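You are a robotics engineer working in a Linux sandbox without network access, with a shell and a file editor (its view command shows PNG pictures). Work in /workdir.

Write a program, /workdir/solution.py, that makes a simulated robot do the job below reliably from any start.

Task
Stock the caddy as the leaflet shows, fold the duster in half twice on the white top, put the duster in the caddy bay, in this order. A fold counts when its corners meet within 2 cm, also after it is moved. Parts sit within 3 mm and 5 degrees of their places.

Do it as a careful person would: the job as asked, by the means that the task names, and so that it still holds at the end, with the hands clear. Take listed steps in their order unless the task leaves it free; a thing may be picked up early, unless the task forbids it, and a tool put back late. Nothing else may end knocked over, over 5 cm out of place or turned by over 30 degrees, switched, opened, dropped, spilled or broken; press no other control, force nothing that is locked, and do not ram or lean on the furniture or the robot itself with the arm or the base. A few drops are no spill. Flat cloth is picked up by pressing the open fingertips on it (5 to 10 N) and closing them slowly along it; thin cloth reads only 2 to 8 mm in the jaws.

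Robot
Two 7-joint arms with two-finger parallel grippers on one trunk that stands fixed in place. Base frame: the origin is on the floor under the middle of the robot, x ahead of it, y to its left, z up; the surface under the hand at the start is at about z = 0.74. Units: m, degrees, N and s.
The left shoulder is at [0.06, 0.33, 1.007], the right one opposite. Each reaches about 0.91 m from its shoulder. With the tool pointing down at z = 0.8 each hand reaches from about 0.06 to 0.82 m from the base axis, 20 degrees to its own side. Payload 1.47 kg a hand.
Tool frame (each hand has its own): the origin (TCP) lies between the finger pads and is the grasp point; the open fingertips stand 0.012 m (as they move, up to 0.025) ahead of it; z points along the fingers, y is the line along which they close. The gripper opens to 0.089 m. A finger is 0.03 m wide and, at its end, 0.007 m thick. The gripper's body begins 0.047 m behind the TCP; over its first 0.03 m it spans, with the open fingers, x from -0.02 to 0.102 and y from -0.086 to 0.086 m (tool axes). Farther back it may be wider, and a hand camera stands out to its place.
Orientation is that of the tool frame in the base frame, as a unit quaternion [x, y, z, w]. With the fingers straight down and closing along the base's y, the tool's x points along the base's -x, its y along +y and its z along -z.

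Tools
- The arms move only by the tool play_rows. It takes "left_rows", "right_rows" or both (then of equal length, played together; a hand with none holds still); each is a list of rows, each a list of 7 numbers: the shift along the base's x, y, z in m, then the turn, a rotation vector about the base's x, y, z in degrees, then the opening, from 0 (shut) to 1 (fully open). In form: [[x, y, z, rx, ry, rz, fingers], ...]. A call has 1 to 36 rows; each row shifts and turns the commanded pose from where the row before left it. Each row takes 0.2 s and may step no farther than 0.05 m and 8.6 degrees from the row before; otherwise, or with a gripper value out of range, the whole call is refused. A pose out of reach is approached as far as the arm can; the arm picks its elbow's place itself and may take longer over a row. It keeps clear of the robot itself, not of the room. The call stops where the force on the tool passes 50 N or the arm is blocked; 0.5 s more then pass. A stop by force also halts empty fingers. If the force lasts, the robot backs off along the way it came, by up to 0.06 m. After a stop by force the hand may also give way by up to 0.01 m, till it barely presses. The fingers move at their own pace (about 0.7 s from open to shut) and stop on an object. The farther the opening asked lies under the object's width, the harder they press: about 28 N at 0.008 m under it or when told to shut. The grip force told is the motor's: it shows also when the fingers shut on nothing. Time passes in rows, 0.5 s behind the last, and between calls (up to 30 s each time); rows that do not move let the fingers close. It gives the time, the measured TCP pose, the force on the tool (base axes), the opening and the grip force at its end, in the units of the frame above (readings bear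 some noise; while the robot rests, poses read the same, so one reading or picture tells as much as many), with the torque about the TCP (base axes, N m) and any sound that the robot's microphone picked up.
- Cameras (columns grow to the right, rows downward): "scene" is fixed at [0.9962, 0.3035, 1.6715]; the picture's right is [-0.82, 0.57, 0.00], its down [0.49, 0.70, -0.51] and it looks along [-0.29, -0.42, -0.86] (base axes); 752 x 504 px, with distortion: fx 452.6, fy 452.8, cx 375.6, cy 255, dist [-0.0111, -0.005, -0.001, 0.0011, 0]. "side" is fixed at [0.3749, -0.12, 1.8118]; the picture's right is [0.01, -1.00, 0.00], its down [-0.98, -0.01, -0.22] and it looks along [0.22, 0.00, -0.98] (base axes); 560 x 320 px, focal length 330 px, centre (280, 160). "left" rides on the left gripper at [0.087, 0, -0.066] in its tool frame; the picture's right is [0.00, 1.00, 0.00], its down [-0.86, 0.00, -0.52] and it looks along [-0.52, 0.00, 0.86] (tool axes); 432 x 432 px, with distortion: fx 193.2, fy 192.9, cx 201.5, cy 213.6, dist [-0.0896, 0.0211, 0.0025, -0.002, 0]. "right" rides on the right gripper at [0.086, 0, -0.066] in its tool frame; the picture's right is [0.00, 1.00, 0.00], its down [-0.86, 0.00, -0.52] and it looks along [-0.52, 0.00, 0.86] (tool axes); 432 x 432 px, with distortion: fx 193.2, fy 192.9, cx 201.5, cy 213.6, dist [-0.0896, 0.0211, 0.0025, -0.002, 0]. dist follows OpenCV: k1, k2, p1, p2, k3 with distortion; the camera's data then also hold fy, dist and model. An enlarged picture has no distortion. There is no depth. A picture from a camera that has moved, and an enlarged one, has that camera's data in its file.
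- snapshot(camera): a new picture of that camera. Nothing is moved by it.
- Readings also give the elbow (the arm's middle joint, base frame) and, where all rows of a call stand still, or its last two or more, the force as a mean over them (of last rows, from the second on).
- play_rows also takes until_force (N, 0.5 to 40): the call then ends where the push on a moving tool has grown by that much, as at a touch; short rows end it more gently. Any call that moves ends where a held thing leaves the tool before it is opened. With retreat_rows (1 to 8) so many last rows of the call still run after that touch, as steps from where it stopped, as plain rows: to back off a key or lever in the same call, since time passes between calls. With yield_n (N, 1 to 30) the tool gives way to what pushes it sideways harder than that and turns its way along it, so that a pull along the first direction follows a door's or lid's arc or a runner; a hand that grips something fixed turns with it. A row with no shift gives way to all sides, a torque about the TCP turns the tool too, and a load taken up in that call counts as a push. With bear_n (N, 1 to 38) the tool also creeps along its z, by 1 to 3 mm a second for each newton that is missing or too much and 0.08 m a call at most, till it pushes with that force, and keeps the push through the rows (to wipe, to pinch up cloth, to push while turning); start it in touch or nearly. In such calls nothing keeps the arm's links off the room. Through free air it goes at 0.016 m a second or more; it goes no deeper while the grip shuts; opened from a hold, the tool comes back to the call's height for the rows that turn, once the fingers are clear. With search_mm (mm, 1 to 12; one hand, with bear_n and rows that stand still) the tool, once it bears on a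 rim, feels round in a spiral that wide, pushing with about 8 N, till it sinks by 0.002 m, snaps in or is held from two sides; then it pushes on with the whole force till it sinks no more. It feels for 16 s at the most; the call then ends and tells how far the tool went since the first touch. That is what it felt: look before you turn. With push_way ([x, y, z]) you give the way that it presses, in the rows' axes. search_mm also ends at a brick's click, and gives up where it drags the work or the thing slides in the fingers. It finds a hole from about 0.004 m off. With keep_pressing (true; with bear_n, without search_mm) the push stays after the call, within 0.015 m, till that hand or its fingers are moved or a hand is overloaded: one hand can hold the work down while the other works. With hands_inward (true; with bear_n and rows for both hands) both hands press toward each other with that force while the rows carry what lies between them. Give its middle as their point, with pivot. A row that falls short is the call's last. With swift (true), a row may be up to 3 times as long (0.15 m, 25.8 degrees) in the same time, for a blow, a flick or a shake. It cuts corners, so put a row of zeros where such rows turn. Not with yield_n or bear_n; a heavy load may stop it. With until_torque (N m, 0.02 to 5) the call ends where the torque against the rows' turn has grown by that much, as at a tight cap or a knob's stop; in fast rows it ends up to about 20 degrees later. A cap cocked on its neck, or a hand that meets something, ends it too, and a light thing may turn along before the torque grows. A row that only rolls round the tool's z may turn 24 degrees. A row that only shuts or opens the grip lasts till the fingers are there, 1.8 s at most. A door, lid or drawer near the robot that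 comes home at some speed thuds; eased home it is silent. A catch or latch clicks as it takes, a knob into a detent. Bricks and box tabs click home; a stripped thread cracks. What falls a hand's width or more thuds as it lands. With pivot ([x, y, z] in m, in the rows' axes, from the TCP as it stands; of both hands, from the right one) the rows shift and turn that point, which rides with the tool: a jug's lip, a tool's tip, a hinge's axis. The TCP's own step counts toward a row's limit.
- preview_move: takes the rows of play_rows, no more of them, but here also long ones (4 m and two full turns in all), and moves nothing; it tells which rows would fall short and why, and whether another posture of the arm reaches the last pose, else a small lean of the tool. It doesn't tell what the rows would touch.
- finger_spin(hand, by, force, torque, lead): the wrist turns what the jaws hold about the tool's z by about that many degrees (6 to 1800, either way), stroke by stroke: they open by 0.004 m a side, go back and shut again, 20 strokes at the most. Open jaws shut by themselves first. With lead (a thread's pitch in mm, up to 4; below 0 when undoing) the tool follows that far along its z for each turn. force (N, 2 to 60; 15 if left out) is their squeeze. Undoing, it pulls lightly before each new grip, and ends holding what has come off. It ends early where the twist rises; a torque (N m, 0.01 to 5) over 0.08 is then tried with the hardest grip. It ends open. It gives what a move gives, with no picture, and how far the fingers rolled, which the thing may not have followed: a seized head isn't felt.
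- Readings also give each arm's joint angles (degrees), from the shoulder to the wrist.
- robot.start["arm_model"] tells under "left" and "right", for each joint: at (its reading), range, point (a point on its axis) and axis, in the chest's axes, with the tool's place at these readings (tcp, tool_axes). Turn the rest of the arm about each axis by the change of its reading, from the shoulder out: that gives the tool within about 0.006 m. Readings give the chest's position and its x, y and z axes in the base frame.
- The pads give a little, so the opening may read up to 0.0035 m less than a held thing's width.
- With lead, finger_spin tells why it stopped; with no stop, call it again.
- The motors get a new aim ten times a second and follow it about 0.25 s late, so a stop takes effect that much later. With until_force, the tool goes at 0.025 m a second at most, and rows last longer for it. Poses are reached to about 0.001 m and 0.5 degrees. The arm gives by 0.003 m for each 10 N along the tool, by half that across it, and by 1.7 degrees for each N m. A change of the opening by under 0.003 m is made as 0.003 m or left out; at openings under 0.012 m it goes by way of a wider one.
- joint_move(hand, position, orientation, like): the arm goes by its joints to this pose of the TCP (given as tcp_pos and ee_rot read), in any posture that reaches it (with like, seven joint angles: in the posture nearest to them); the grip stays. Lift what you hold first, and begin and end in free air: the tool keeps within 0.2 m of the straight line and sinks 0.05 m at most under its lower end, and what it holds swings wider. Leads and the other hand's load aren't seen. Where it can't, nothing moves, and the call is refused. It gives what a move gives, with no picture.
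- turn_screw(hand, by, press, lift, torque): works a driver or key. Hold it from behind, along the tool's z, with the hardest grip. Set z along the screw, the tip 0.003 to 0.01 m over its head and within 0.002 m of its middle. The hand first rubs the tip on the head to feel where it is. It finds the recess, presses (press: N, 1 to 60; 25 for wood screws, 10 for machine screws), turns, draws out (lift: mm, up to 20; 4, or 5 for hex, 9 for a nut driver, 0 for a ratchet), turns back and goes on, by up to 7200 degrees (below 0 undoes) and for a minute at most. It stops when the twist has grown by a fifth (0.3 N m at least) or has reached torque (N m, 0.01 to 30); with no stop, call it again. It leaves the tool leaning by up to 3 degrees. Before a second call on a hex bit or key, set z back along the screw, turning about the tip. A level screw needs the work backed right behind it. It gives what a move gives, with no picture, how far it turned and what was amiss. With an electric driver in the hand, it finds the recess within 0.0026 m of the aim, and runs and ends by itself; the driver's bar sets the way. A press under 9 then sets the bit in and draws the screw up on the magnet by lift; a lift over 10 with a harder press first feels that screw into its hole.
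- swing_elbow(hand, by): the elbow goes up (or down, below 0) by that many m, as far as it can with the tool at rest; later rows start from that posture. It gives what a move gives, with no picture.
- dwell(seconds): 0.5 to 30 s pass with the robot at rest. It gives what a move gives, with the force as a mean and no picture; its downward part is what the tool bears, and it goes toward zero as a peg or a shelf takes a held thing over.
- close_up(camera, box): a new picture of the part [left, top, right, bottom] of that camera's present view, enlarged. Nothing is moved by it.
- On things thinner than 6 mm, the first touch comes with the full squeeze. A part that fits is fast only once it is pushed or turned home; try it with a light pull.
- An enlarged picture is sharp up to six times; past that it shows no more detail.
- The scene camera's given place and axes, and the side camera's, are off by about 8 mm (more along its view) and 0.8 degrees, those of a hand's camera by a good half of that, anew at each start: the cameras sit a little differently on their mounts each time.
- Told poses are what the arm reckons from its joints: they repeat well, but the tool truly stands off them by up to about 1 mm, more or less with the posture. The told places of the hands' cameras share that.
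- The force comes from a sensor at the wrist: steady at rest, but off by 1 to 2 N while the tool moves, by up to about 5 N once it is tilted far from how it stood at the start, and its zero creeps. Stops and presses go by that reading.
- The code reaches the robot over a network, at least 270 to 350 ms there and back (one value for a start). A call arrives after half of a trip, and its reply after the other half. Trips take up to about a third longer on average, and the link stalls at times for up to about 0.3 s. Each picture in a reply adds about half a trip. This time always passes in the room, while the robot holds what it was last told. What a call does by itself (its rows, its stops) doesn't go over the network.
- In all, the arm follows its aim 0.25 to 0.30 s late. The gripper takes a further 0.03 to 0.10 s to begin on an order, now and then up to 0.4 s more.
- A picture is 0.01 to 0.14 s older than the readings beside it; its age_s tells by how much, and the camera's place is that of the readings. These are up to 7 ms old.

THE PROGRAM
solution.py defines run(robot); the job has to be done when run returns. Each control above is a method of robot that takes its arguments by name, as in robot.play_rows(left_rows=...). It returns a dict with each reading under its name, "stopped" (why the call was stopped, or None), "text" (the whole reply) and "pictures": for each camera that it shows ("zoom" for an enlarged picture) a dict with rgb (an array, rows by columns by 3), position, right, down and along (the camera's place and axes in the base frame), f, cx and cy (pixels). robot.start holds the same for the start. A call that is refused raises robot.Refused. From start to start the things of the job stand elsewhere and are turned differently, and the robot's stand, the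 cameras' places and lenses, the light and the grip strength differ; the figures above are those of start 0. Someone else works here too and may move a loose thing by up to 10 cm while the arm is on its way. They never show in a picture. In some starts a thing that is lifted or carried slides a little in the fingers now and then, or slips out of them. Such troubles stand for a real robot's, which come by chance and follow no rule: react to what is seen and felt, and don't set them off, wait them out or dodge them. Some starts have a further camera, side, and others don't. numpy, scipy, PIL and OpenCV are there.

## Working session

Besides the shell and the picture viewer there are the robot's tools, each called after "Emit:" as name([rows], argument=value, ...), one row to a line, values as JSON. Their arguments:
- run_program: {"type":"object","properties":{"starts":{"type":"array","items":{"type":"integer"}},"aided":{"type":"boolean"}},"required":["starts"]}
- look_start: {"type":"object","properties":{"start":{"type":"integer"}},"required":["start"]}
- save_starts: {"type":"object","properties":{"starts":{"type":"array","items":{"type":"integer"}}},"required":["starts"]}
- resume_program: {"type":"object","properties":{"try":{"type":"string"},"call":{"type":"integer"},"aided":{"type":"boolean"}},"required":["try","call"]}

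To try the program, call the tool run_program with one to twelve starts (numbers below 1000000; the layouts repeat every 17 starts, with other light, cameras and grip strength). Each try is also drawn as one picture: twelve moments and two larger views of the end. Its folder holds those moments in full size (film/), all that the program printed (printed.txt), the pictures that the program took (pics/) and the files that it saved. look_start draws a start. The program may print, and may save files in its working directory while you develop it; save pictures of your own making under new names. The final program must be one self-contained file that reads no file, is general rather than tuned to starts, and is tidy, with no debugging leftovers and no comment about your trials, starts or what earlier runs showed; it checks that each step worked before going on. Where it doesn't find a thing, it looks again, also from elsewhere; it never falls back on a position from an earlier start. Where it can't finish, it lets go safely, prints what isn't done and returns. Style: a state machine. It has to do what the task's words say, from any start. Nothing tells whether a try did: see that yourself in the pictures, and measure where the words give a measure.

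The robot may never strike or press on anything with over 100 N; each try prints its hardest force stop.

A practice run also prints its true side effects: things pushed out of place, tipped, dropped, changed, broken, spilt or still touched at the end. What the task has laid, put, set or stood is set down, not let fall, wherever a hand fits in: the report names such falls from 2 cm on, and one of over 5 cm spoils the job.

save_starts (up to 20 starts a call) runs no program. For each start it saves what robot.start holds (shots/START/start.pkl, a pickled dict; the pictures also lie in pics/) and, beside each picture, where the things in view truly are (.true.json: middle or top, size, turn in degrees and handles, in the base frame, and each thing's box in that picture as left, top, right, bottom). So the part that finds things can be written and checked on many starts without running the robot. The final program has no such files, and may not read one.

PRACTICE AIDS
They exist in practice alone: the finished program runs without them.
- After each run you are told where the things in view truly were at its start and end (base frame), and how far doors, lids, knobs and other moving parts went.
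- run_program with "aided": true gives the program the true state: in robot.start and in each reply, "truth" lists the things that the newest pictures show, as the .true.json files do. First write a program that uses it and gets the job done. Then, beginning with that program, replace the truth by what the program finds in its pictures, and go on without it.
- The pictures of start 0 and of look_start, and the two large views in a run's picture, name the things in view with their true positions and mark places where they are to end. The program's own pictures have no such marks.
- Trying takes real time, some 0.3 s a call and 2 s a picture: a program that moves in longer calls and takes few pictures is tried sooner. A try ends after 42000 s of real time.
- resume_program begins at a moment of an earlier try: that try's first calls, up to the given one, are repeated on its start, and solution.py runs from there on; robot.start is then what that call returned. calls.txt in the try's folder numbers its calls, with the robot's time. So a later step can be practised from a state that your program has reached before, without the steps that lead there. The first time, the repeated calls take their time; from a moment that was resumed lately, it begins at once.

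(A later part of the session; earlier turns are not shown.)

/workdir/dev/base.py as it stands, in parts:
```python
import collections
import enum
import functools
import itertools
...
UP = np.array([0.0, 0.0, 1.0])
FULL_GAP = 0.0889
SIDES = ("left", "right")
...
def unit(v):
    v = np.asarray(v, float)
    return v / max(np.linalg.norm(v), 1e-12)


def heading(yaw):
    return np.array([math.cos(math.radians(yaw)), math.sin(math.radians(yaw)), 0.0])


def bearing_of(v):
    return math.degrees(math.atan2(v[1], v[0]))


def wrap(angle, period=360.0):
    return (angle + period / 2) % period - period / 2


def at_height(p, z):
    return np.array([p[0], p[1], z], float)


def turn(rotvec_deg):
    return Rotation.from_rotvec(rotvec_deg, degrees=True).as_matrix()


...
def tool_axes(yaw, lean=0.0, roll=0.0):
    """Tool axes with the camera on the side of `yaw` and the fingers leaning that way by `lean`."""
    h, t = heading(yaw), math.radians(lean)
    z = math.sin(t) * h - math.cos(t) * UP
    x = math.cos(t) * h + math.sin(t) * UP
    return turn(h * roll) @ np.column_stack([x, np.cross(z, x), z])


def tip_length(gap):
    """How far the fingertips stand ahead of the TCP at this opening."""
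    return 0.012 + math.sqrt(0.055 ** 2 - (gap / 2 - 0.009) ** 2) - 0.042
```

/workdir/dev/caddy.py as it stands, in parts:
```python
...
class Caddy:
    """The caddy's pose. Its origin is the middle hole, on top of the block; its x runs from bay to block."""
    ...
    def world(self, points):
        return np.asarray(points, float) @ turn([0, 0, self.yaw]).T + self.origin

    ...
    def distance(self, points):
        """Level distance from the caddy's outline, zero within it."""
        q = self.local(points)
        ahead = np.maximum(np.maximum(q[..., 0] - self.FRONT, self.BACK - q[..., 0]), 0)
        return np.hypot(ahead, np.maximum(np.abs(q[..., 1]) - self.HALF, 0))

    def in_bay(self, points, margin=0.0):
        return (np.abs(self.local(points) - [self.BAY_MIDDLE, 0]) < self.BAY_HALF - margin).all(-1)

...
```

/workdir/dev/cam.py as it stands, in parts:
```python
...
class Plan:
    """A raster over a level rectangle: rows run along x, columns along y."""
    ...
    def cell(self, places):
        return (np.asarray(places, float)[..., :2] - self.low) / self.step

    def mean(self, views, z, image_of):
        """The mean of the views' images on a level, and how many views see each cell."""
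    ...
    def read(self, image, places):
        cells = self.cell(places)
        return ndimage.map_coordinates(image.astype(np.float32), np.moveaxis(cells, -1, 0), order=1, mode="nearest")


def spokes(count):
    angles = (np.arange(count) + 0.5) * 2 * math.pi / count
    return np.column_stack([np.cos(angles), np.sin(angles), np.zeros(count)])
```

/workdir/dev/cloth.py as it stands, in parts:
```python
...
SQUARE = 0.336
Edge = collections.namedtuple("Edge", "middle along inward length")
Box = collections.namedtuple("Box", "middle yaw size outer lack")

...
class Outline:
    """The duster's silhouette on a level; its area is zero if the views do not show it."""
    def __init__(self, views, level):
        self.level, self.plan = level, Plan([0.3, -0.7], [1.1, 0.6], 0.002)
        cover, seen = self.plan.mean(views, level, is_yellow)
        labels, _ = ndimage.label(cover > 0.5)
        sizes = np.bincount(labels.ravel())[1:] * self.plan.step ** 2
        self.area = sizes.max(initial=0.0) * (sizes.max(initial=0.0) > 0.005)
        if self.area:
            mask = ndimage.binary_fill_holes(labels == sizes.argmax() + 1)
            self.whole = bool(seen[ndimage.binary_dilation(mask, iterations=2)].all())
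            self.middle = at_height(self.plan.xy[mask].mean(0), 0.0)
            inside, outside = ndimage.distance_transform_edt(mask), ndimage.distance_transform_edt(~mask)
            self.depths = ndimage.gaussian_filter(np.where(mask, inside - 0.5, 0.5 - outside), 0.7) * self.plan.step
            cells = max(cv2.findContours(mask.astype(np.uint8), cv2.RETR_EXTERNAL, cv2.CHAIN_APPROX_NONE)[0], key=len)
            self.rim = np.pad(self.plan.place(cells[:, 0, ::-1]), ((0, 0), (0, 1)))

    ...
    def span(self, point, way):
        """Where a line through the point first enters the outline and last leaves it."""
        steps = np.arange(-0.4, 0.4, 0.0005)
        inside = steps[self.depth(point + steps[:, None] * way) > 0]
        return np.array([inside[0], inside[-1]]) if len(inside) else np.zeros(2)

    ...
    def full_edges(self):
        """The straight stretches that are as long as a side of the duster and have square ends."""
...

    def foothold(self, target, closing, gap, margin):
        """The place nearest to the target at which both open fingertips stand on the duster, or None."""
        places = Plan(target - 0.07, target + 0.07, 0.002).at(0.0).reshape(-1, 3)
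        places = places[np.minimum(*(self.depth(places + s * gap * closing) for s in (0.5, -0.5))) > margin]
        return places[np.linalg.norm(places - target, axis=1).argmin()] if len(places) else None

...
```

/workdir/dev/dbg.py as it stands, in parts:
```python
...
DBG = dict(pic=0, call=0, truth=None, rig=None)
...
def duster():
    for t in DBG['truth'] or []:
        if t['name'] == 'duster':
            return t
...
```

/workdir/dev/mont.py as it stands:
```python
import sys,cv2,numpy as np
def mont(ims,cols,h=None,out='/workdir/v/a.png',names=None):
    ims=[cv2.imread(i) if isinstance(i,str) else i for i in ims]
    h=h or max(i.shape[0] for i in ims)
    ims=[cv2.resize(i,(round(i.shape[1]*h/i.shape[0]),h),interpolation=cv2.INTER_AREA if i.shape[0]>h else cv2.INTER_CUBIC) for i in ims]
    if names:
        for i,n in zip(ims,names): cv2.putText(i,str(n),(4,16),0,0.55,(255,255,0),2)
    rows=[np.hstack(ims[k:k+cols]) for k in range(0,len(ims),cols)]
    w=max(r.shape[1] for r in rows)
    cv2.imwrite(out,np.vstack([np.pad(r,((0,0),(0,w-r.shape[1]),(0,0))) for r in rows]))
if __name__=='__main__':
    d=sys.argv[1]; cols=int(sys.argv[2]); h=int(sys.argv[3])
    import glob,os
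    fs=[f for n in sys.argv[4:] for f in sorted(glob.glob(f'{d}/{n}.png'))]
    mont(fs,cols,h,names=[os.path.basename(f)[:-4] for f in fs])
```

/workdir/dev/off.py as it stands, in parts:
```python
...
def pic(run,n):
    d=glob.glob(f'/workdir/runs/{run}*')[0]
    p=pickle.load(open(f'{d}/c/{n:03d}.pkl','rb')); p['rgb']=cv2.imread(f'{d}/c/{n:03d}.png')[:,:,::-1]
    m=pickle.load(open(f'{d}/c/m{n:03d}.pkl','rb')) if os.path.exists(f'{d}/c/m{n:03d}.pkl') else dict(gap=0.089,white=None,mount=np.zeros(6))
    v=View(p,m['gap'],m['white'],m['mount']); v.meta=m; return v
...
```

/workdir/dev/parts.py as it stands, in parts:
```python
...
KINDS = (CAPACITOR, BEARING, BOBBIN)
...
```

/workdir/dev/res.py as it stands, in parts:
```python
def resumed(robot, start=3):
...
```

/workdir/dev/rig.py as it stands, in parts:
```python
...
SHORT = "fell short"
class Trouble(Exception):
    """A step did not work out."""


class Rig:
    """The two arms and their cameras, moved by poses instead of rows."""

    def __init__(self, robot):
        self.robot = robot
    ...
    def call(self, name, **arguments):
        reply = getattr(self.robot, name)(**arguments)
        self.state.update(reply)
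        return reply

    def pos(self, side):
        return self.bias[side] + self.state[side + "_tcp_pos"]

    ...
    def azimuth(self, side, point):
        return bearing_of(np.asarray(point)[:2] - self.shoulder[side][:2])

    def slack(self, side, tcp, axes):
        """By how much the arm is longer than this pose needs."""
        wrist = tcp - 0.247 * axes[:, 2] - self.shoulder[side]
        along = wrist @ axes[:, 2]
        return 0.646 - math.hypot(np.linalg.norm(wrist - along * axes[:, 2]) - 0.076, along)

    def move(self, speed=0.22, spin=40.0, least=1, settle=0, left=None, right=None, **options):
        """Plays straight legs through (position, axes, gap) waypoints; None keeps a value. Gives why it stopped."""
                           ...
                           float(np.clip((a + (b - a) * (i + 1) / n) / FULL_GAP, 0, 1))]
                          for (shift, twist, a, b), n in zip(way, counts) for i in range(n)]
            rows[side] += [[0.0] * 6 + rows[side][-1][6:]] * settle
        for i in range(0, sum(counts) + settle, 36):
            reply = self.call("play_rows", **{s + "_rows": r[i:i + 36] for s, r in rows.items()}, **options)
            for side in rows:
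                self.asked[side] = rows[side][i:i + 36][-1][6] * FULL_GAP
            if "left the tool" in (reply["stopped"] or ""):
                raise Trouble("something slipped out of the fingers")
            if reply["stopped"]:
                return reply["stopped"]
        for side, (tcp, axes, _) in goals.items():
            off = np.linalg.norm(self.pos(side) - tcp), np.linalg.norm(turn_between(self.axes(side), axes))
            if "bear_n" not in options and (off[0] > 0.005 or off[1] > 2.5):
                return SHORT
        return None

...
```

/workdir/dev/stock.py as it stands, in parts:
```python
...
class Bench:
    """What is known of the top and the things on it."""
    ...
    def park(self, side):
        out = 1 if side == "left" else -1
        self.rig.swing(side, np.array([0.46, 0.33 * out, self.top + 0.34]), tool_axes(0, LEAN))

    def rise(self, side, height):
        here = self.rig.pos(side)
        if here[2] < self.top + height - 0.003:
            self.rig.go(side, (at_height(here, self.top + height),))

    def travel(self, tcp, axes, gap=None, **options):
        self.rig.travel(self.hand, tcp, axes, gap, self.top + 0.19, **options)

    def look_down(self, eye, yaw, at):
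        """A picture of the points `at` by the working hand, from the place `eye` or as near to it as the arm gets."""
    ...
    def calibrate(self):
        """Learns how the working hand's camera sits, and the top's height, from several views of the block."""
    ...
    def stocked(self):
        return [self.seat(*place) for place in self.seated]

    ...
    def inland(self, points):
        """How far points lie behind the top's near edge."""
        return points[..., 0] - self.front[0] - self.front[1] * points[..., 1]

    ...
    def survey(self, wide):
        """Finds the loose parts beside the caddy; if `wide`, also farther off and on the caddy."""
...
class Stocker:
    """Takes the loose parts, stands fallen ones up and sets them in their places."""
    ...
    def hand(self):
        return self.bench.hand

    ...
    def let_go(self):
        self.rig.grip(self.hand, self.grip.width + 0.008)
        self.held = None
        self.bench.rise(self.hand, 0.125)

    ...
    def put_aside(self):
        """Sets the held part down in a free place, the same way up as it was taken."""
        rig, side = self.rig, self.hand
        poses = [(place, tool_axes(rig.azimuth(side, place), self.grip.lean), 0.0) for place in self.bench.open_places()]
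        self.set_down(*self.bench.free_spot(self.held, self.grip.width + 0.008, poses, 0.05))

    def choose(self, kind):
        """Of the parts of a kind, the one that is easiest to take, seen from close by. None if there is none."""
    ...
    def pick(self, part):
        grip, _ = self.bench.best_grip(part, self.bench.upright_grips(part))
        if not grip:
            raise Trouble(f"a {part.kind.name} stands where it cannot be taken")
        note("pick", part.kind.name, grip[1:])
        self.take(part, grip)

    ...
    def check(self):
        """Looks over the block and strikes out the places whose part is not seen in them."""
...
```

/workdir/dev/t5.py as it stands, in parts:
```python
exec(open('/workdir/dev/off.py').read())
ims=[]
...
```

```bash
cd /workdir/dev; python3 - <<'EOF'
s=open('rig.py').read()
s=s.replace('''    """A step did not work out."""

''','''    """A step did not work out."""


class Slip(Trouble):
    """What the fingers were on has left them."""

''')
s=s.replace('raise Trouble("something slipped out of the fingers")','raise Slip("something slipped out of the fingers")')
open('rig.py','w').write(s)
s=open('base.py').read()
s=s.replace("import collections\n","import collections\nimport contextlib\n")
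open('base.py','w').write(s)
EOF
cat > fold.py <<'EOF'


# ---------------------------------------------------------------- handling the duster

OUTWARD = {"left": 1, "right": -1}
DOWN = [0.0, 0.0, -1.0]
PINCH_AHEAD = 0.022


class Pair:
    """Both hands as one body, placed by the point midway between their fingertips, a yaw and a forward lean."""

    def __init__(self, rig):
        self.rig = rig
        left, right = self.tips()
        self.middle, self.half = (left + right) / 2, math.dist(left[:2], right[:2]) / 2
        self.yaw, self.lean = bearing_of(left - right) - 90, 0.0
        self.axes = {side: turn([0, 0, -self.yaw]) @ rig.axes(side) for side in SIDES}

    def tips(self):
        return [self.rig.pos(side) + PINCH_AHEAD * self.rig.axes(side)[:, 2] for side in SIDES]

    def splay(self, left, right):
        """From the next move on, the cameras face outward and the fingers lean inward by these angles."""
        self.axes = {"left": tool_axes(90, -left), "right": tool_axes(-90, -right)}

    def pose(self, side, middle, yaw, lean):
        axes = turn([0, 0, yaw]) @ turn([0, -lean, 0]) @ self.axes[side]
        return middle + OUTWARD[side] * self.half * heading(yaw + 90) - PINCH_AHEAD * axes[:, 2], axes

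    def go(self, *way, **options):
        """Goes through (middle, yaw, lean) waypoints, turning in small steps so that the hands keep their distance."""
        steps = []
        for middle, yaw, lean in way:
            count = max(1, math.ceil(abs(yaw - self.yaw) / 8))
            steps += zip(*(np.linspace(a, b, count + 1)[1:] for a, b in ((self.middle, middle), (self.yaw, yaw), (self.lean, lean))))
            self.middle, self.yaw, self.lean = middle, yaw, lean
        return self.rig.move(**{side: [self.pose(side, *step) for step in steps] for side in SIDES}, **options)

    def carry(self, *way, **options):
        stopped = self.go(*way, **options)
        if min(self.rig.gap(side) for side in SIDES) < 0.001:
            raise Slip("the duster slipped out of the fingers")
        if stopped and stopped != SHORT:
            raise Trouble("the hands were stopped on their way")

    def stretch(self, most):
        """Parts the hands until the cloth between them is just taut."""
        self.half += most
        self.go((self.middle, self.yaw, self.lean), until_force=2)
        self.half = math.dist(*self.tips()) / 2 - 0.004


class Folder:
    """Opens the duster out, folds it and puts it in the bay."""

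    def __init__(self, bench):
        self.bench, self.rig = bench, bench.rig
        self.main = bench.hand
        self.other = "left" if self.main == "right" else "right"
        self.out = OUTWARD[self.other]
        self.square_on = -math.degrees(math.atan(bench.front[1]))
        self.centre = bench.caddy.origin[1] + 0.395 * self.out
        self.seen_at = self.centre + 0.1 * self.out
        self.disturbed = False

    def place(self, depth, aside, height):
        """A point by its distance behind the top's edge, from the work's centre line away from the caddy, and over the top."""
        y = self.centre + aside * self.out
        return np.array([self.bench.front[0] + self.bench.front[1] * y + depth, y, self.bench.top + height])

    def holds(self, side):
        return self.rig.asked[side] < 0.001 < self.rig.gap(side)

    def view(self, depth, y):
        eye = at_height(self.place(depth, (y - self.centre) * self.out, 0), self.bench.top + 0.34)
        corners = at_height(eye, self.bench.top) + [[0.33, 0.27, 0], [-0.12, -0.27, 0]]
        return self.bench.look_down(eye, 0, corners)

    def look(self, thickness=0.003):
        """The duster's outline, from more places if the first view does not show all of it."""
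        views, farthest = [], self.centre + 0.12 * self.out
        y = self.out * min(self.seen_at * self.out, farthest * self.out)
        for depth, y in ((0.05, y), (0.16, farthest), (0.0, self.centre - 0.1 * self.out), (0.1, self.bench.caddy.origin[1])):
            views.append(self.view(depth, y))
            outline = Outline(views, self.bench.top + thickness)
            if outline.area and outline.whole:
                break
        if not outline.area:
            raise Trouble("the duster was not found")
        note("outline", round(outline.area / SQUARE ** 2, 2), outline.whole, outline.middle[:2])
        self.seen_at = outline.middle[1]
        return outline

    def touch_pose(self, place, yaw, lean, gap):
        """The pose in which the open fingertips stand on the top around a place."""
        axes = tool_axes(yaw, lean)
        corner = -0.014 * np.clip(lean / 11.5, -1, 1)
        return at_height(place, self.bench.top) - axes @ [corner, 0, tip_length(gap)], axes

    def reach(self, side, place, yaw, leans=(0, 8, -8, 16, -16, 25, -25, 35, -35)):
        """A pinch at this place as (place, yaw, lean), as upright as the arm allows. None if it cannot be made."""
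        if place is None or self.bench.inland(place) < 0.012:
            return None
        if self.bench.caddy.distance(place) < 0.045 and not self.bench.caddy.in_bay(place, 0.05):
            return None
        for lean in leans:
            tcp, axes = self.touch_pose(place, yaw, lean, 0.05)
            if min(self.rig.slack(side, tcp + up * UP, axes) for up in (0, 0.09)) > 0.004:
                return place, yaw, lean
        return None

    def hover(self, side, spot, gap):
        place, yaw, lean = spot
        tcp, axes = self.touch_pose(*spot, gap)
        if abs(yaw) > 110:
            self.rig.travel(side, tcp + 0.13 * UP, tool_axes(yaw / 2, 0), gap, self.bench.top + 0.19)
        self.rig.travel(side, tcp + 0.08 * UP, axes, gap, self.bench.top + 0.19)

    def pinch(self, outline, spots, gap, flat=True):
        """Presses the open fingertips on the cloth and closes them along it; a hand that misses tries again, wider."""
        rig = self.rig
        for side, spot in spots.items():
            self.hover(side, spot, gap)
        for side, spot in spots.items():
            agreement = outline.agreement(rig.look(side), spot[0])
            note("pinch", side, spot[0][:2], spot[1], spot[2], agreement)
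            if agreement < (0.85 if flat else 0.6):
                raise Trouble("the duster was no longer where it had been seen")
        for wider in (0.0, 0.008, 0.016):
            poses = {side: self.touch_pose(*spot, gap + wider) for side, spot in spots.items()}
            if wider:
                rig.move(**{side: [(None, None, gap + wider)] for side in spots}, least=3)
            if flat:
                rig.move(**{side: [(tcp + 0.008 * UP, axes)] for side, (tcp, axes) in poses.items()}, speed=0.1)
            else:
                rig.move(**{side: [(tcp + 0.008 * UP, axes)] for side, (tcp, axes) in poses.items()}, until_force=7)
            rig.move(**{side: [(None,)] for side in spots}, least=3, bear_n=8, push_way=DOWN)
            rig.move(**{side: [(None, None, 0.0)] for side in spots}, least=5, bear_n=8, push_way=DOWN)
            rig.move(**{side: [(rig.pos(side) + 0.008 * UP,)] for side in spots}, settle=2)
            spots = {side: spot for side, spot in spots.items() if not self.holds(side)}
            if not spots:
                self.disturbed = True
                return
        raise Trouble("the fingers did not get hold of the duster")

    def release(self, sides, gap, back=0.0):
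        """Opens the fingers, draws them back along their length and parks the hands."""
        rig = self.rig
        rig.move(**{side: [(None, None, gap)] for side in sides}, least=4)
        clear = {side: rig.pos(side) - back * rig.axes(side)[:, 2] for side in sides}
        for _ in range(2):
            with contextlib.suppress(Slip):
                rig.move(**{side: [(p,), (p + 0.08 * UP,)] for side, p in clear.items()}, speed=0.09)
                break
        for side in sides:
            self.bench.park(side)

    def put_down(self):
        """Sets down whatever is held of the duster, on the free part of the top, and clears the hands away."""
        rig, holding = self.rig, [side for side in SIDES if self.holds(side)]
        for side in SIDES:
            if side not in holding:
                with contextlib.suppress(Slip):
                    self.bench.rise(side, 0.12)
                self.bench.park(side)
        if holding:
            tips = np.mean([rig.pos(side) + PINCH_AHEAD * rig.axes(side)[:, 2] for side in holding], axis=0)
            goal = self.place(0.17, 0.04, 0.02)
            with contextlib.suppress(Slip):
                if self.disturbed:
                    rig.move(**{side: [(rig.pos(side) + at_height(goal - tips, max(goal[2] + 0.06 - tips[2], 0)),)]
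                                for side in holding}, speed=0.12)
                    down = goal[2] + 0.03 - max(tips[2], goal[2] + 0.06)
                    rig.move(**{side: [(rig.pos(side) + down * UP,)] for side in holding}, speed=0.12)
                    rig.move(**{side: [(rig.pos(side) - 0.03 * UP,)] for side in holding}, until_force=4)
            self.release(holding, 0.04)

    def take_tip(self, outline, skip):
        """Pinches one of the duster's tips, passing over the first `skip` that could be taken. Gives the hand."""
        targets = outline.tips() + [(outline.middle, heading(self.square_on + 90))]
        spots = []
        for side, (tip, way) in itertools.product((self.other, self.main), targets):
            natural = self.rig.azimuth(side, tip) + 15 * OUTWARD[side]
            yaw = natural + wrap(bearing_of(way) + 90 - natural, 180)
            spot = self.reach(side, outline.foothold(tip, way, 0.05, 0.008), yaw)
            if spot and all(math.dist(spot[0], other[0]) > 0.04 for _, other in spots):
                spots.append((side, spot))
        if not spots:
            raise Trouble("the duster lies out of reach")
        side, spot = spots[skip % len(spots)]
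        self.bench.park(self.main)
        self.pinch(outline, {side: spot}, 0.05, flat=False)
        return side

    def hang(self, side, aside):
        """Lifts the duster by one hand until it hangs free."""
        rig, axes = self.rig, tool_axes(self.square_on, 45)
        rig.go(side, (rig.pos(side) + 0.14 * UP, tool_axes(rig.azimuth(side, rig.pos(side)), 25)),
               (self.place(0.1, aside, 0.47), axes), speed=0.16, settle=3)
        if not self.holds(side):
            raise Slip("the duster slipped out of the fingers")

    def fetch(self):
        """With the hand on the caddy's side, brings the duster to where the other hand can take it."""
        self.hang(self.main, -0.2)
        self.rig.go(self.main, (self.place(0.14, 0.0, 0.45),), speed=0.16)
        self.put_down()

    def draw_out(self):
        """Draws the hanging duster out along the top, away from the caddy, and keeps hold. Gives its outline."""
        rig, side = self.rig, self.other
        self.hang(side, -0.12)
        rig.go(side, (self.place(0.115, 0.3, 0.075), tool_axes(self.square_on, 10)),
               (self.place(0.115, 0.36, 0.04), tool_axes(self.square_on, 0)), speed=0.13)
        if not self.holds(side):
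            raise Slip("the duster slipped out of the fingers")
        self.seen_at = self.centre + 0.1 * self.out
        outline = Outline([self.view(0.06, self.seen_at)], self.bench.top + 0.006)
        if not outline.area:
            raise Trouble("the duster was not found")
        return outline

    def tail(self, outline):
        """From the holding hand to the duster's farthest point."""
        offsets = outline.rim - at_height(self.rig.pos(self.other), 0.0)
        return offsets[np.linalg.norm(offsets, axis=1).argmax()]

    def take_shoulder(self, outline):
        """With one corner held and the rest drawn out, pinches where the outline begins to narrow toward the far one."""
        held, tail = at_height(self.rig.pos(self.other), 0.0), self.tail(outline)
        offsets, across = outline.rim - held, np.cross(unit(tail), UP)
        short_of_tail = np.linalg.norm(tail) - np.linalg.norm(offsets, axis=1)
        width = np.abs(offsets @ across) - 0.15 * np.abs(short_of_tail - 0.1)
        shoulder = outline.rim[np.where((short_of_tail > 0.055) & (short_of_tail < 0.14), width, -1).argmax()]
        way = unit(shoulder - held)
        spot = self.reach(self.main, outline.foothold(shoulder, np.cross(way, UP), 0.044, 0.006), bearing_of(way))
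        note("shoulder", shoulder[:2], math.dist(shoulder, held))
        if not spot:
            raise Trouble("the duster's side could not be reached")
        self.pinch(outline, {self.main: spot}, 0.044, flat=False)

    def edge_spots(self, outline, edge, depth, inset):
        """Pinches for both hands at the ends of a line that runs `depth` within an edge. None if out of reach."""
        along = edge.along * np.sign(edge.along[1])
        middle = edge.middle + depth * edge.inward
        low, high = outline.span(middle, along)
        spots = {"left": self.reach("left", middle + (high - inset) * along, bearing_of(along)),
                 "right": self.reach("right", middle + (low + inset) * along, bearing_of(-along))}
        return spots if all(spots.values()) and along[1] > 0.3 else None

    def lay_flat(self, aside):
        """Hangs the duster from both hands before the top's edge and draws it over that edge onto the top."""
        pair, yaw = Pair(self.rig), self.square_on
        pair.half -= 0.012
        pair.carry((pair.middle + 0.09 * UP, pair.yaw, 0), (self.place(0.076, aside, 0.375), yaw, 45), speed=0.15)
        pair.stretch(0.06)
        note("stretched", pair.half * 2)
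        pair.carry((self.place(-0.035, aside, 0.32), yaw, 30), (self.place(-0.042, aside, 0.16), yaw, 10), speed=0.13)
        pair.carry((self.place(0.088, aside, 0.068), yaw, 10), (self.place(0.285, aside, 0.024), yaw, 22),
                   (self.place(0.292, aside, 0.014), yaw, 22), speed=0.1)
        self.release(SIDES, 0.04)
        self.seen_at = self.place(0, aside, 0)[1]

    def fold(self, aside, layers):
        """Lifts the pinched middle line, so that the halves hang together, and lays them down toward the robot."""
        pair, yaw = Pair(self.rig), self.square_on
        pair.half -= 0.001
        lifted = at_height(pair.middle - 0.02 * heading(yaw), self.bench.top + 0.185)
        pair.carry((pair.middle + 0.03 * UP, pair.yaw, 0), (lifted, pair.yaw, 0 if layers > 2 else 20), speed=0.08)
        note("lifted")
        pair.carry((self.place(0.27, aside, 0.185), yaw, 50), speed=0.08, spin=25, settle=3)
        note("hanging")
        rest = 0.014 + 0.0015 * layers
        pair.carry((self.place(0.24, aside, 0.145), yaw, 50), (self.place(0.09, aside, rest + 0.018), yaw, 50),
                   (self.place(0.05, aside, rest), yaw, 50), speed=0.08)
        self.release(SIDES, 0.016 + 0.002 * layers, 0.06)
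        self.seen_at = self.place(0, aside, 0)[1]

    def cross_spots(self, box):
        """Pinches at both ends of the halved duster's short middle line, one hand behind the other."""
        way = heading(box.yaw)
        far = self.main if abs(box.middle[1] - self.centre) < 0.05 else ("left" if box.middle[1] > 0 else "right")
        near = "left" if far == "right" else "right"
        spots = {near: self.reach(near, box.middle - (box.size[0] / 2 - 0.015) * way, box.yaw + 180 * OUTWARD[near], (-25, -30)),
                 far: self.reach(far, box.middle + (box.size[0] / 2 - 0.02) * way, box.yaw, (0, 4, 8, 12))}
        return spots if all(spots.values()) else None

    def shove(self, outline, box, yaw, twist, shift):
        """Presses the open fingertips on the folded duster and turns and slides it on the top."""
        rig, side, gap = self.rig, self.main, 0.08
        spot = self.reach(side, box.middle, yaw, (0,))
        if not spot:
            raise Trouble("the folded duster lies out of reach")
        self.hover(side, spot, gap)
        if outline.agreement(rig.look(side), box.middle) < 0.85:
            raise Trouble("the duster was no longer where it had been seen")
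        rig.go(side, (self.touch_pose(*spot, gap)[0] + 0.01 * UP,), speed=0.1)
        rig.go(side, (None,), least=3, bear_n=5, push_way=DOWN)
        self.disturbed, start = True, rig.pos(side)
        way = [(start + t * shift, tool_axes(yaw + t * twist)) for t in (0.5, 1.0)]
        stopped = rig.go(side, *way, speed=0.05, spin=25, bear_n=5, push_way=DOWN)
        with contextlib.suppress(Slip):
            rig.go(side, (rig.pos(side) + 0.012 * UP, None, FULL_GAP))
        with contextlib.suppress(Slip):
            self.bench.rise(side, 0.11)
        if stopped:
            raise Trouble("the duster could not be shifted")

    def take_overhang(self, outline, box):
        """Takes the edges that stand out over the top's edge by their faces, with both hands. Gives the pair."""
        rig, yaw = self.rig, self.square_on
        aside = (box.middle[1] - self.centre) * self.out
        for side in SIDES:
            self.bench.park(side)
        pair = Pair(rig)
        pair.splay(*(20, 12)[::self.out])
        rig.move(**{side: [(None, None, 0.07)] for side in SIDES})
        pair.half, pair.yaw = 0.13, yaw
        pair.go((self.place(-0.02, aside, 0.15), yaw, 60))
        pair.half = 0.065
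        if pair.go((self.place(-0.026, aside, 0.07), yaw, 65), speed=0.12):
            raise Trouble("the hands did not get to the top's edge")
        if outline.agreement(rig.look(self.main), box.middle) < 0.8:
            raise Trouble("the duster was no longer where it had been seen")
        pair.go((self.place(-0.026, aside, 0.002), yaw, 65), (self.place(-0.008, aside, 0.003), yaw, 65), speed=0.08)
        self.disturbed = True
        rig.move(**{side: [(None, None, 0.0)] for side in SIDES}, least=6, settle=2)
        if not all(self.holds(side) for side in SIDES):
            raise Trouble("the fingers did not get hold of the duster")
        pair.carry((self.place(0.003, aside, 0.04), yaw, 65), (self.place(0.083, aside, 0.14), yaw, 65),
                   (self.place(0.12, aside, 0.2), yaw, 65), speed=0.08)
        return pair

    def lay_in_bay(self, pair):
        """Carries the hanging duster over the bay and lays it in from the far wall toward the near one."""
        caddy = self.bench.caddy

        def over_bay(ahead, height, lean):
            return caddy.world([Caddy.BAY_MIDDLE + ahead, 0.01 * self.out, height - Caddy.BLOCK]), caddy.yaw, lean

        pair.splay(*(32, 3)[::self.out])
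        pair.carry(over_bay(0.05, 0.2, 65), speed=0.1, settle=2)
        note("over bay")
        pair.carry(over_bay(0.05, 0.145, 65), over_bay(-0.028, 0.055, 48), over_bay(-0.057, 0.027, 28), speed=0.06)
        self.release(SIDES, 0.022, 0.06)
        self.seen_at = caddy.origin[1]
EOF
cat > main.py <<'EOF'


# ---------------------------------------------------------------- the job

class State(enum.Enum):
    FIND_CADDY = enum.auto()
    STOCK = enum.auto()
    CHECK_STOCK = enum.auto()
    OPEN_OUT = enum.auto()
    FOLD_ONCE = enum.auto()
    FOLD_TWICE = enum.auto()
    TURN_ROUND = enum.auto()
    STOW = enum.auto()
    CHECK_BAY = enum.auto()
    DONE = enum.auto()


STOCKING = (State.FIND_CADDY, State.STOCK, State.CHECK_STOCK)
PLACES = [(kind, index) for kind in KINDS for index in kind.seats]


class Job:
    """The state machine. Each state looks whether the step before has worked, acts, and names the next state."""

    SETBACKS, OPENINGS = 16, 30
    OVERHANG = 0.034

    def __init__(self, robot):
        self.rig = Rig(robot)
        self.bench = Bench(self.rig)
        self.stocker, self.folder = Stocker(self.bench), None
        self.state = State.FIND_CADDY
        self.setbacks, self.openings, self.repeats, self.spreads = 0, 0, 0, 0

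    def run(self):
        while self.state is not State.DONE and self.setbacks < self.SETBACKS and self.openings < self.OPENINGS:
            note("STATE", self.state.name, self.rig.state["time_s"])
            try:
                following = getattr(self, self.state.name.lower())()
            except (Trouble, self.rig.robot.Refused) as trouble:
                print(f"{self.state.name}: {trouble}")
                note("TROUBLE", trouble)
                following = self.recover()
            self.repeats = self.repeats + 1 if following is self.state else 0
            self.state = following
        self.finish()

    def recover(self):
        """Frees the hands after a step that failed, and names the state to go on from."""
        self.setbacks += 1
        with contextlib.suppress(Trouble, self.rig.robot.Refused):
            self.free_hands()
            if self.state in STOCKING and self.bench.front:
                self.bench.survey(False)
        if self.state in STOCKING or not (self.folder.disturbed or self.repeats > 1):
            return self.state
        return State.OPEN_OUT

    def free_hands(self):
        if self.folder:
            self.folder.put_down()
        elif self.stocker.holds():
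            self.stocker.put_aside()
        elif self.stocker.held:
            self.stocker.let_go()

    def finish(self):
        with contextlib.suppress(Trouble, self.rig.robot.Refused):
            self.free_hands()
            for side in SIDES:
                self.bench.rise(side, 0.14)
                self.bench.park(side)
        missing = len(PLACES) - len(self.bench.seated)
        if missing:
            print(f"Not done: {missing} of the caddy's places are not stocked.")
        if self.state is not State.DONE:
            print("Not done: the duster is not folded twice and in the bay.")
        elif not missing:
            print("Done: the caddy is stocked and the duster lies folded in its bay.")

    def find_caddy(self):
        self.bench.find_caddy()
        self.bench.calibrate()
        self.bench.survey(False)
        return State.STOCK

    def stock(self):
        empty = [place for place in PLACES if place not in self.bench.seated]
        if not empty:
            return State.CHECK_STOCK
        kind, index = empty[0]
        part = self.stocker.choose(kind)
        if part is None:
            self.setbacks += 1
            self.bench.survey(True)
        elif part.lying:
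            self.setbacks += 0.5
            self.stocker.right(part)
            self.bench.survey(False)
        else:
            self.stocker.pick(part)
            self.stocker.place(index)
        return State.STOCK

    def check_stock(self):
        self.stocker.check()
        if len(self.bench.seated) < len(PLACES):
            self.setbacks += 1
            self.bench.survey(True)
            return State.STOCK
        self.folder, self.setbacks = Folder(self.bench), 0
        return State.OPEN_OUT

    def look(self, thickness=0.003):
        self.folder.disturbed = False
        return self.folder.look(thickness)

    def open_out(self, outline=None):
        """Spreads the duster by a whole edge if one lies free; otherwise works to bring one out."""
        folder, outline = self.folder, outline or self.look()
        self.openings += 1
        edges = list(outline.full_edges()) if outline.area > 0.57 * SQUARE ** 2 and self.spreads < 3 else []
        for edge in sorted(edges, key=lambda edge: edge.middle[0]):
            spots = folder.edge_spots(outline, edge, 0.027, 0.008)
            if spots:
                self.spreads += 1
                folder.pinch(outline, spots, 0.044)
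                folder.lay_flat(0.0)
                return State.FOLD_ONCE
        self.spreads = 0
        if folder.take_tip(outline, self.repeats // 2) == folder.main:
            folder.fetch()
            return State.OPEN_OUT
        outline = folder.draw_out()
        note("tail", np.linalg.norm(folder.tail(outline)))
        if np.linalg.norm(folder.tail(outline)) < 1.17 * SQUARE:
            folder.release([folder.other], 0.05)
            return State.OPEN_OUT
        folder.take_shoulder(outline)
        folder.lay_flat(0.07)
        return State.FOLD_ONCE

    def fold_once(self):
        folder, outline = self.folder, self.look()
        for edge in outline.full_edges():
            spans = np.array([outline.span(edge.middle + depth * edge.inward, edge.along) for depth in (0.02, 0.1, 0.17, 0.23)])
            note("edge", bearing_of(edge.inward), edge.length, spans.round(3).tolist())
            spots = folder.edge_spots(outline, edge, SQUARE / 2, 0.01)
            if spots and edge.inward[0] > 0.95 and np.abs(np.abs(spans) - SQUARE / 2).max() < 0.008:
                folder.pinch(outline, spots, 0.044)
                folder.fold(0.0, 2)
                return State.FOLD_TWICE
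        return self.open_out(outline)

    def folded(self, outline, width):
        """The outline's box if it is that of a neatly folded duster of this width, else None."""
        box = outline.box()
        note("box", box.middle[:2], box.yaw, box.size, box.outer, box.lack)
        excess = box.outer - [SQUARE / 2, width]
        return box if excess.max() < 0.02 and (box.size - [SQUARE / 2, width]).min() > -0.008 and box.lack < 0.02 else None

    def fold_twice(self):
        folder, outline = self.folder, self.look()
        box = self.folded(outline, SQUARE)
        spots = box and box.size[0] < SQUARE / 2 + 0.006 and folder.cross_spots(box)
        if not spots:
            return self.open_out(outline)
        folder.pinch(outline, spots, 0.05)
        folder.fold(-0.04, 4)
        return State.TURN_ROUND

    def turn_round(self):
        """Turns the folded duster so that its open edges face the robot."""
        folder, outline = self.folder, self.look(0.006)
        box = self.folded(outline, SQUARE / 2)
        if not box:
            return self.open_out(outline)
        folder.shove(outline, box, 90 * folder.out, folder.square_on - box.yaw - 181 * folder.out, np.zeros(3))
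        return State.STOW

    def stow(self):
        """Slides the open edges out over the top's edge, takes the duster by them and lays it in the bay."""
        folder, outline = self.folder, self.look(0.006)
        box = self.folded(outline, SQUARE / 2)
        if not box or self.repeats > 5:
            return self.open_out(outline)
        shift = folder.place(box.size[0] / 2 - self.OVERHANG, -0.04, 0.0) - at_height(box.middle, self.bench.top)
        twist = folder.square_on - box.yaw
        if abs(shift[0]) > 0.005 or abs(shift[1]) > 0.03 or abs(twist) > 4:
            folder.shove(outline, box, box.yaw, twist, shift)
            return State.STOW
        folder.lay_in_bay(folder.take_overhang(outline, box))
        return State.CHECK_BAY

    def check_bay(self):
        outline = self.look(Caddy.FLOOR + 0.006)
        if self.folded(outline, SQUARE / 2) and self.bench.caddy.in_bay(outline.rim, -0.003).all():
            return State.DONE
        return self.open_out(outline)


def run(robot):
    Job(robot).run()
EOF
cat > r1.py <<'EOF'

_note = note
def note(*a):
    if a and a[0] in ('lifted', 'hanging', 'over bay', 'stretched', 'outline', 'tail') and DBG.get('truth'):
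        rig = DBG['rig']
        if a[0] in ('lifted', 'hanging', 'over bay', 'stretched'):
            rig.call('snapshot', camera='scene')
        d = duster()
        if d:
            c = np.array(d['own_corners']); D = sorted(round(1e3 * math.dist(p, q)) for p, q in itertools.combinations(c, 2))
            a = a + ('TRUE', D, np.round(c, 3).tolist())
    _note(*a)
def run(robot):
    import glob
    job = Job.__new__(Job)
    if robot.start.get('time_s', 0) > 1:
        start, first, state = RESUME
        DBG['first'] = first
        rig, b = resumed(robot, start); DBG['cloth'] = False; DBG['rig'] = rig
        b.front = (0.4965, 0.0)
        job.rig, job.bench, job.stocker, job.folder = rig, b, Stocker(b), Folder(b)
        job.state = State[state]; job.setbacks = job.openings = job.repeats = job.spreads = 0
    else:
        job = Job(robot)
    job.OPENINGS = LIMIT
    try:
        job.run()
    except Exception:
        note(traceback.format_exc()); print('CRASH')
EOF
cat > go <<'EOF'
#!/bin/bash
# go start call STATE limit
cd /workdir/dev; echo "RESUME = ($1, $2, '$3'); LIMIT = ${4:-8}" > r0.py
./mk base.py cam.py caddy.py parts.py rig.py stock.py cloth.py fold.py main.py dbg.py res.py r0.py r1.py
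EOF
chmod +x go; ./go 3 188 OPEN_OUT 6
```

```text
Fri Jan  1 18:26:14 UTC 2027
```

Emit:
resume_program(try="011_start3", call=188, aided=true)

```text
start 3: the program ran to its end; ended at 634 s after 104 calls; force stops 0; side effects: none; picture: runs/037_start3/film.png
truly, at the start (base frame, m): spare capacitor middle [0.548, -0.193, 0.766], turned -87.0 degrees; spare capacitor middle [0.653, -0.166, 0.766], turned -114.0 degrees; spare capacitor middle [0.678, 0.064, 0.766], turned -128.0 degrees; spare capacitor middle [0.766, -0.102, 0.766], turned -54.0 degrees; spare capacitor middle [0.764, -0.191, 0.766], turned -120.0 degrees; spare bearing middle [0.706, -0.071, 0.745], turned -85.0 degrees; spare bearing middle [0.596, -0.124, 0.745], turned -72.0 degrees; spare bearing middle [0.54, -0.128, 0.745], turned -92.0 degrees; rubber bobbin middle [0.624, -0.019, 0.753], turned -110.0 degrees; rubber bobbin middle [0.822, -0.156, 0.753], turned -71.0 degrees; duster middle [0.671, 0.211, 0.761], its own corners [[0.72, 0.25, 0.741], [0.786, 0.159, 0.742], [0.646, 0.246, 0.792], [0.588, 0.315, 0.744]], 22% lying open; white top top [0.845, -0.065, 0.74], turned -90.0 degrees; caddy bay top [0.649, -0.375, 0.746], turned -90.0 degrees
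truly, at the end (base frame, m): spare capacitor middle [0.857, -0.423, 0.772], turned -93.0 degrees; spare capacitor middle [0.858, -0.471, 0.772], turned -119.0 degrees; spare capacitor middle [0.857, -0.374, 0.772], turned -147.0 degrees; spare capacitor middle [0.857, -0.327, 0.772], turned -63.0 degrees; spare capacitor middle [0.857, -0.279, 0.772], turned -127.0 degrees; spare bearing middle [0.799, -0.326, 0.773], turned -98.0 degrees; spare bearing middle [0.799, -0.279, 0.773], turned -82.0 degrees; spare bearing middle [0.799, -0.375, 0.773], turned -105.0 degrees; rubber bobbin middle [0.798, -0.422, 0.781], turned -126.0 degrees; rubber bobbin middle [0.799, -0.471, 0.781], turned -78.0 degrees; duster middle [0.579, 0.266, 0.753], its own corners [[0.707, 0.423, 0.76], [0.486, 0.263, 0.772], [0.527, 0.097, 0.745], [0.616, 0.142, 0.741]], 41% lying open; white top top [0.845, -0.065, 0.74], turned -90.0 degrees; caddy bay top [0.65, -0.375, 0.746], turned -90.0 degrees; wooden caddy middle [0.711, -0.375, 0.769], turned -90.0 degrees
Not done: the duster is not folded twice and in the bay.
```

```bash
cd /workdir/dev; ./ll 037 "#|reach|short|stop|REF" 210; ls /workdir/runs/037*/c | grep -v m | grep png | tr '\n' ' '; ./show 6 300 037:189-292
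```

```text
 # STATE OPEN_OUT 348.8
 # outline .21 True [.679 .220] TRUE [90,102,112,147,172,252] [[.72,.25,.741][.786,.159,.742][.646,.246,.792][.588,.315,.744]]
 # pinch left [.62 .294] 39.278 0 .811
 # tail .353 TRUE [81,148,165,211,218,358] [[.579,.182,.741][.681,.052,.749][.658,.198,.741][.595,.399,.742]]
 # STATE OPEN_OUT 394.4
 # outline .34 True [.584 .195] TRUE [81,148,165,220,222,366] [[.579,.182,.741][.68,.052,.749][.658,.198,.741][.581,.404,.741]]
 # pinch left [.592 .372] -29.539 0 .904
 # tail .326 TRUE [66,143,175,207,229,340] [[.617,.17,.741][.731,.088,.768][.577,.223,.741][.591,.397,.752]]
 # STATE OPEN_OUT 444.1
 # outline .42 True [.634 .220] TRUE [66,144,186,208,239,349] [[.617,.17,.741][.732,.087,.766][.577,.223,.741][.598,.408,.741]]
 # pinch left [.704 .094] 66.230 0 .950
 # tail .342 TRUE [149,150,178,203,276,338] [[.572,.174,.741][.616,.372,.746][.744,.127,.741][.627,.034,.742]]
 # STATE OPEN_OUT 497.5
 # outline .39 True [.621 .212] TRUE [149,151,179,215,284,349] [[.571,.174,.741][.62,.382,.762][.744,.127,.741][.627,.034,.742]]
 # pinch left [.612 .068] 29.178 0 .937
 # tail .353 TRUE [55,189,236,242,251,285] [[.588,.286,.741][.692,.058,.741][.505,.066,.764][.551,.303,.778]]
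 # STATE OPEN_OUT 542.5
 # outline .51 True [.615 .204] TRUE [59,187,236,241,251,293] [[.588,.286,.741][.692,.058,.741][.506,.066,.761][.536,.305,.761]]
 # pinch left [.518 .114] -26.25 0 .952
 # tail .358 TRUE [123,141,151,180,253,321] [[.62,.035,.741][.536,.121,.765][.626,.356,.743][.662,.18,.741]]
 # STATE OPEN_OUT 585.4
 # outline .37 True [.597 .211] TRUE [122,141,151,161,230,300] [[.62,.035,.741][.536,.121,.764][.618,.335,.745][.662,.18,.741]]
 # pinch left [.608 .082] -58.738 0 .964
 # tail .292 TRUE [100,171,177,225,233,311] [[.687,.364,.744][.49,.261,.776][.527,.097,.745][.616,.142,.741]]
190.png 193.png 201.png 206.png 208.png 211.png 219.png 224.png 226.png 229.png 237.png 242.png 245.png 253.png 258.png 261.png 269.png 274.png 277.png 285.png 
```

View /workdir/v/a.png

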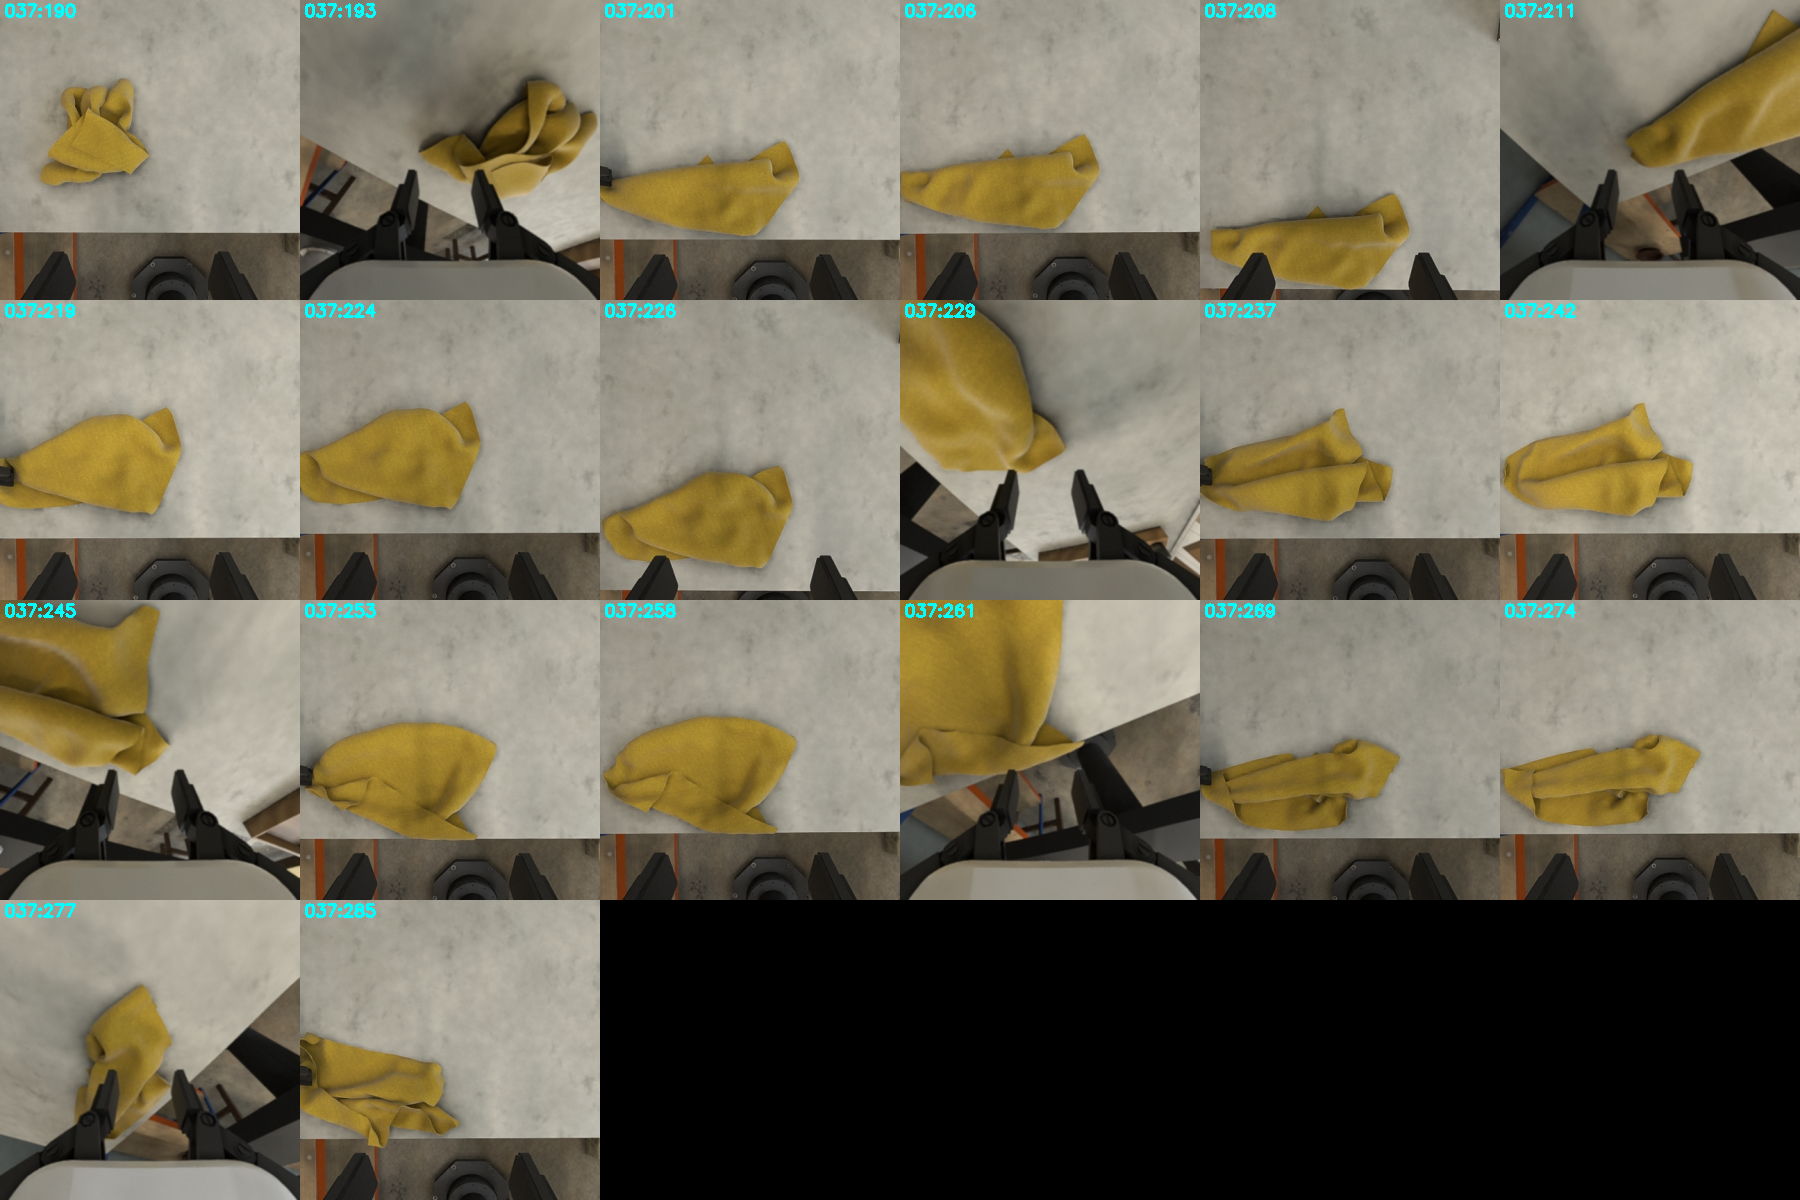

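```bash
cd /workdir/dev; python3 - <<'EOF'
s=open('cloth.py').read()
a=s.index("    def tips(self):"); b=s.index("    def foothold")
s=s[:a]+'''    def tips(self):
        """The points that stand out, each with the way it points and how much it looks like a free, flat corner."""
        light = np.log(self.plan.mean(self.views, self.level, lambda view: view.light)[0] + 0.02)
        creases = np.hypot(*np.gradient(ndimage.gaussian_filter(light, 0.7)))
        rings = self.rim[:, None, None] + np.array([0.016, 0.032, 0.05])[:, None, None] * spokes(48)
        inside = self.depth(rings) > 0
        shares = inside.mean(2)
        sharpness = ndimage.gaussian_filter1d(shares.mean(1), 1.0, mode="wrap")
        found = []
        for i in np.flatnonzero((sharpness == ndimage.minimum_filter1d(sharpness, 25, mode="wrap")) & (sharpness < 0.41)):
            patch = (np.linalg.norm(self.plan.xy - self.rim[i, :2], axis=-1) < 0.06) & (self.depths > 0.006)
            if patch.sum() > 20:
                rough = np.sqrt(np.mean(creases[patch] ** 2))
                merit = 1 - 4 * np.abs(shares[i] - 0.26).mean() - 8 * rough
                found.append(Tip(self.rim[i], unit(self.rim[i] - rings[i][inside[i]].mean(0)), merit))
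                FEAT.append((shares[i], rough))
        return sorted(found, key=lambda tip: -tip.merit)

'''+s[b:]
s=s.replace('''Box = coll''','''Tip = collections.namedtuple("Tip", "point way merit")
Box = coll''')
s=s.replace("self.level, self.plan = level, Plan(","self.views, self.level, self.plan = views, level, Plan(")
open('cloth.py','w').write(s)
EOF
cat > t6.py <<'EOF'
exec(open('/workdir/dev/off.py').read())
FEAT=[]
ims=[]
items=[(a.split(':')[0],[int(x) for x in n.split('+')]) for a in sys.argv[1:] for n in a.split(':')[1].split(',')]
for run,ns in items:
    vs=[pic(run,n) for n in ns]; v=vs[0]; o=Outline(vs,0.745); FEAT.clear()
    tr=v.meta.get('truth'); d=[x for x in tr or [] if x['name']=='duster']; c=np.array(d[0]['own_corners']) if d else np.zeros((0,3))
    T=o.tips()
    pl=Plan([0.44,-0.25],[0.94,0.5],0.00125); im=np.stack([pl.mean(vs,0.745,lambda w:w.rgb[:,:,k])[0] for k in (2,1,0)],-1).astype(np.uint8)[::-1,::-1].copy()
    P=lambda p: (int(pl.shape[1]-1-pl.cell(p)[1]),int(pl.shape[0]-1-pl.cell(p)[0]))
    for q in c: cv2.circle(im,P(q),4,(255,0,0),1 if q[2]>0.75 else -1)
    for t in T: cv2.line(im,P(t.point),P(t.point+0.02*t.way),(0,160,0),2); cv2.putText(im,'%.2f'%t.merit,P(t.point+0.035*t.way+[0,0.02,0]),0,0.5,(0,0,200),2)
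    for e in o.full_edges(): cv2.line(im,P(e.middle-e.along*e.length/2),P(e.middle+e.along*e.length/2),(0,0,255),2)
    cv2.putText(im,'%s:%d A%.2f'%(run,ns[0],o.area/SQUARE**2),(3,15),0,0.5,(255,255,0),2)
    ims.append(im)
n=3 if len(ims)<=9 else 4
while len(ims)%n: ims.append(ims[0]*0)
im=np.vstack([np.hstack(ims[i:i+n]) for i in range(0,len(ims),n)])
cv2.imwrite('/workdir/v/a.png',cv2.resize(im,None,fx=1500/im.shape[1],fy=1500/im.shape[1],interpolation=cv2.INTER_AREA))
EOF
python3 t6.py 037:190,206+208,224+226,242,258,274,285 014:254 013:210
```

```text
(no output)
```

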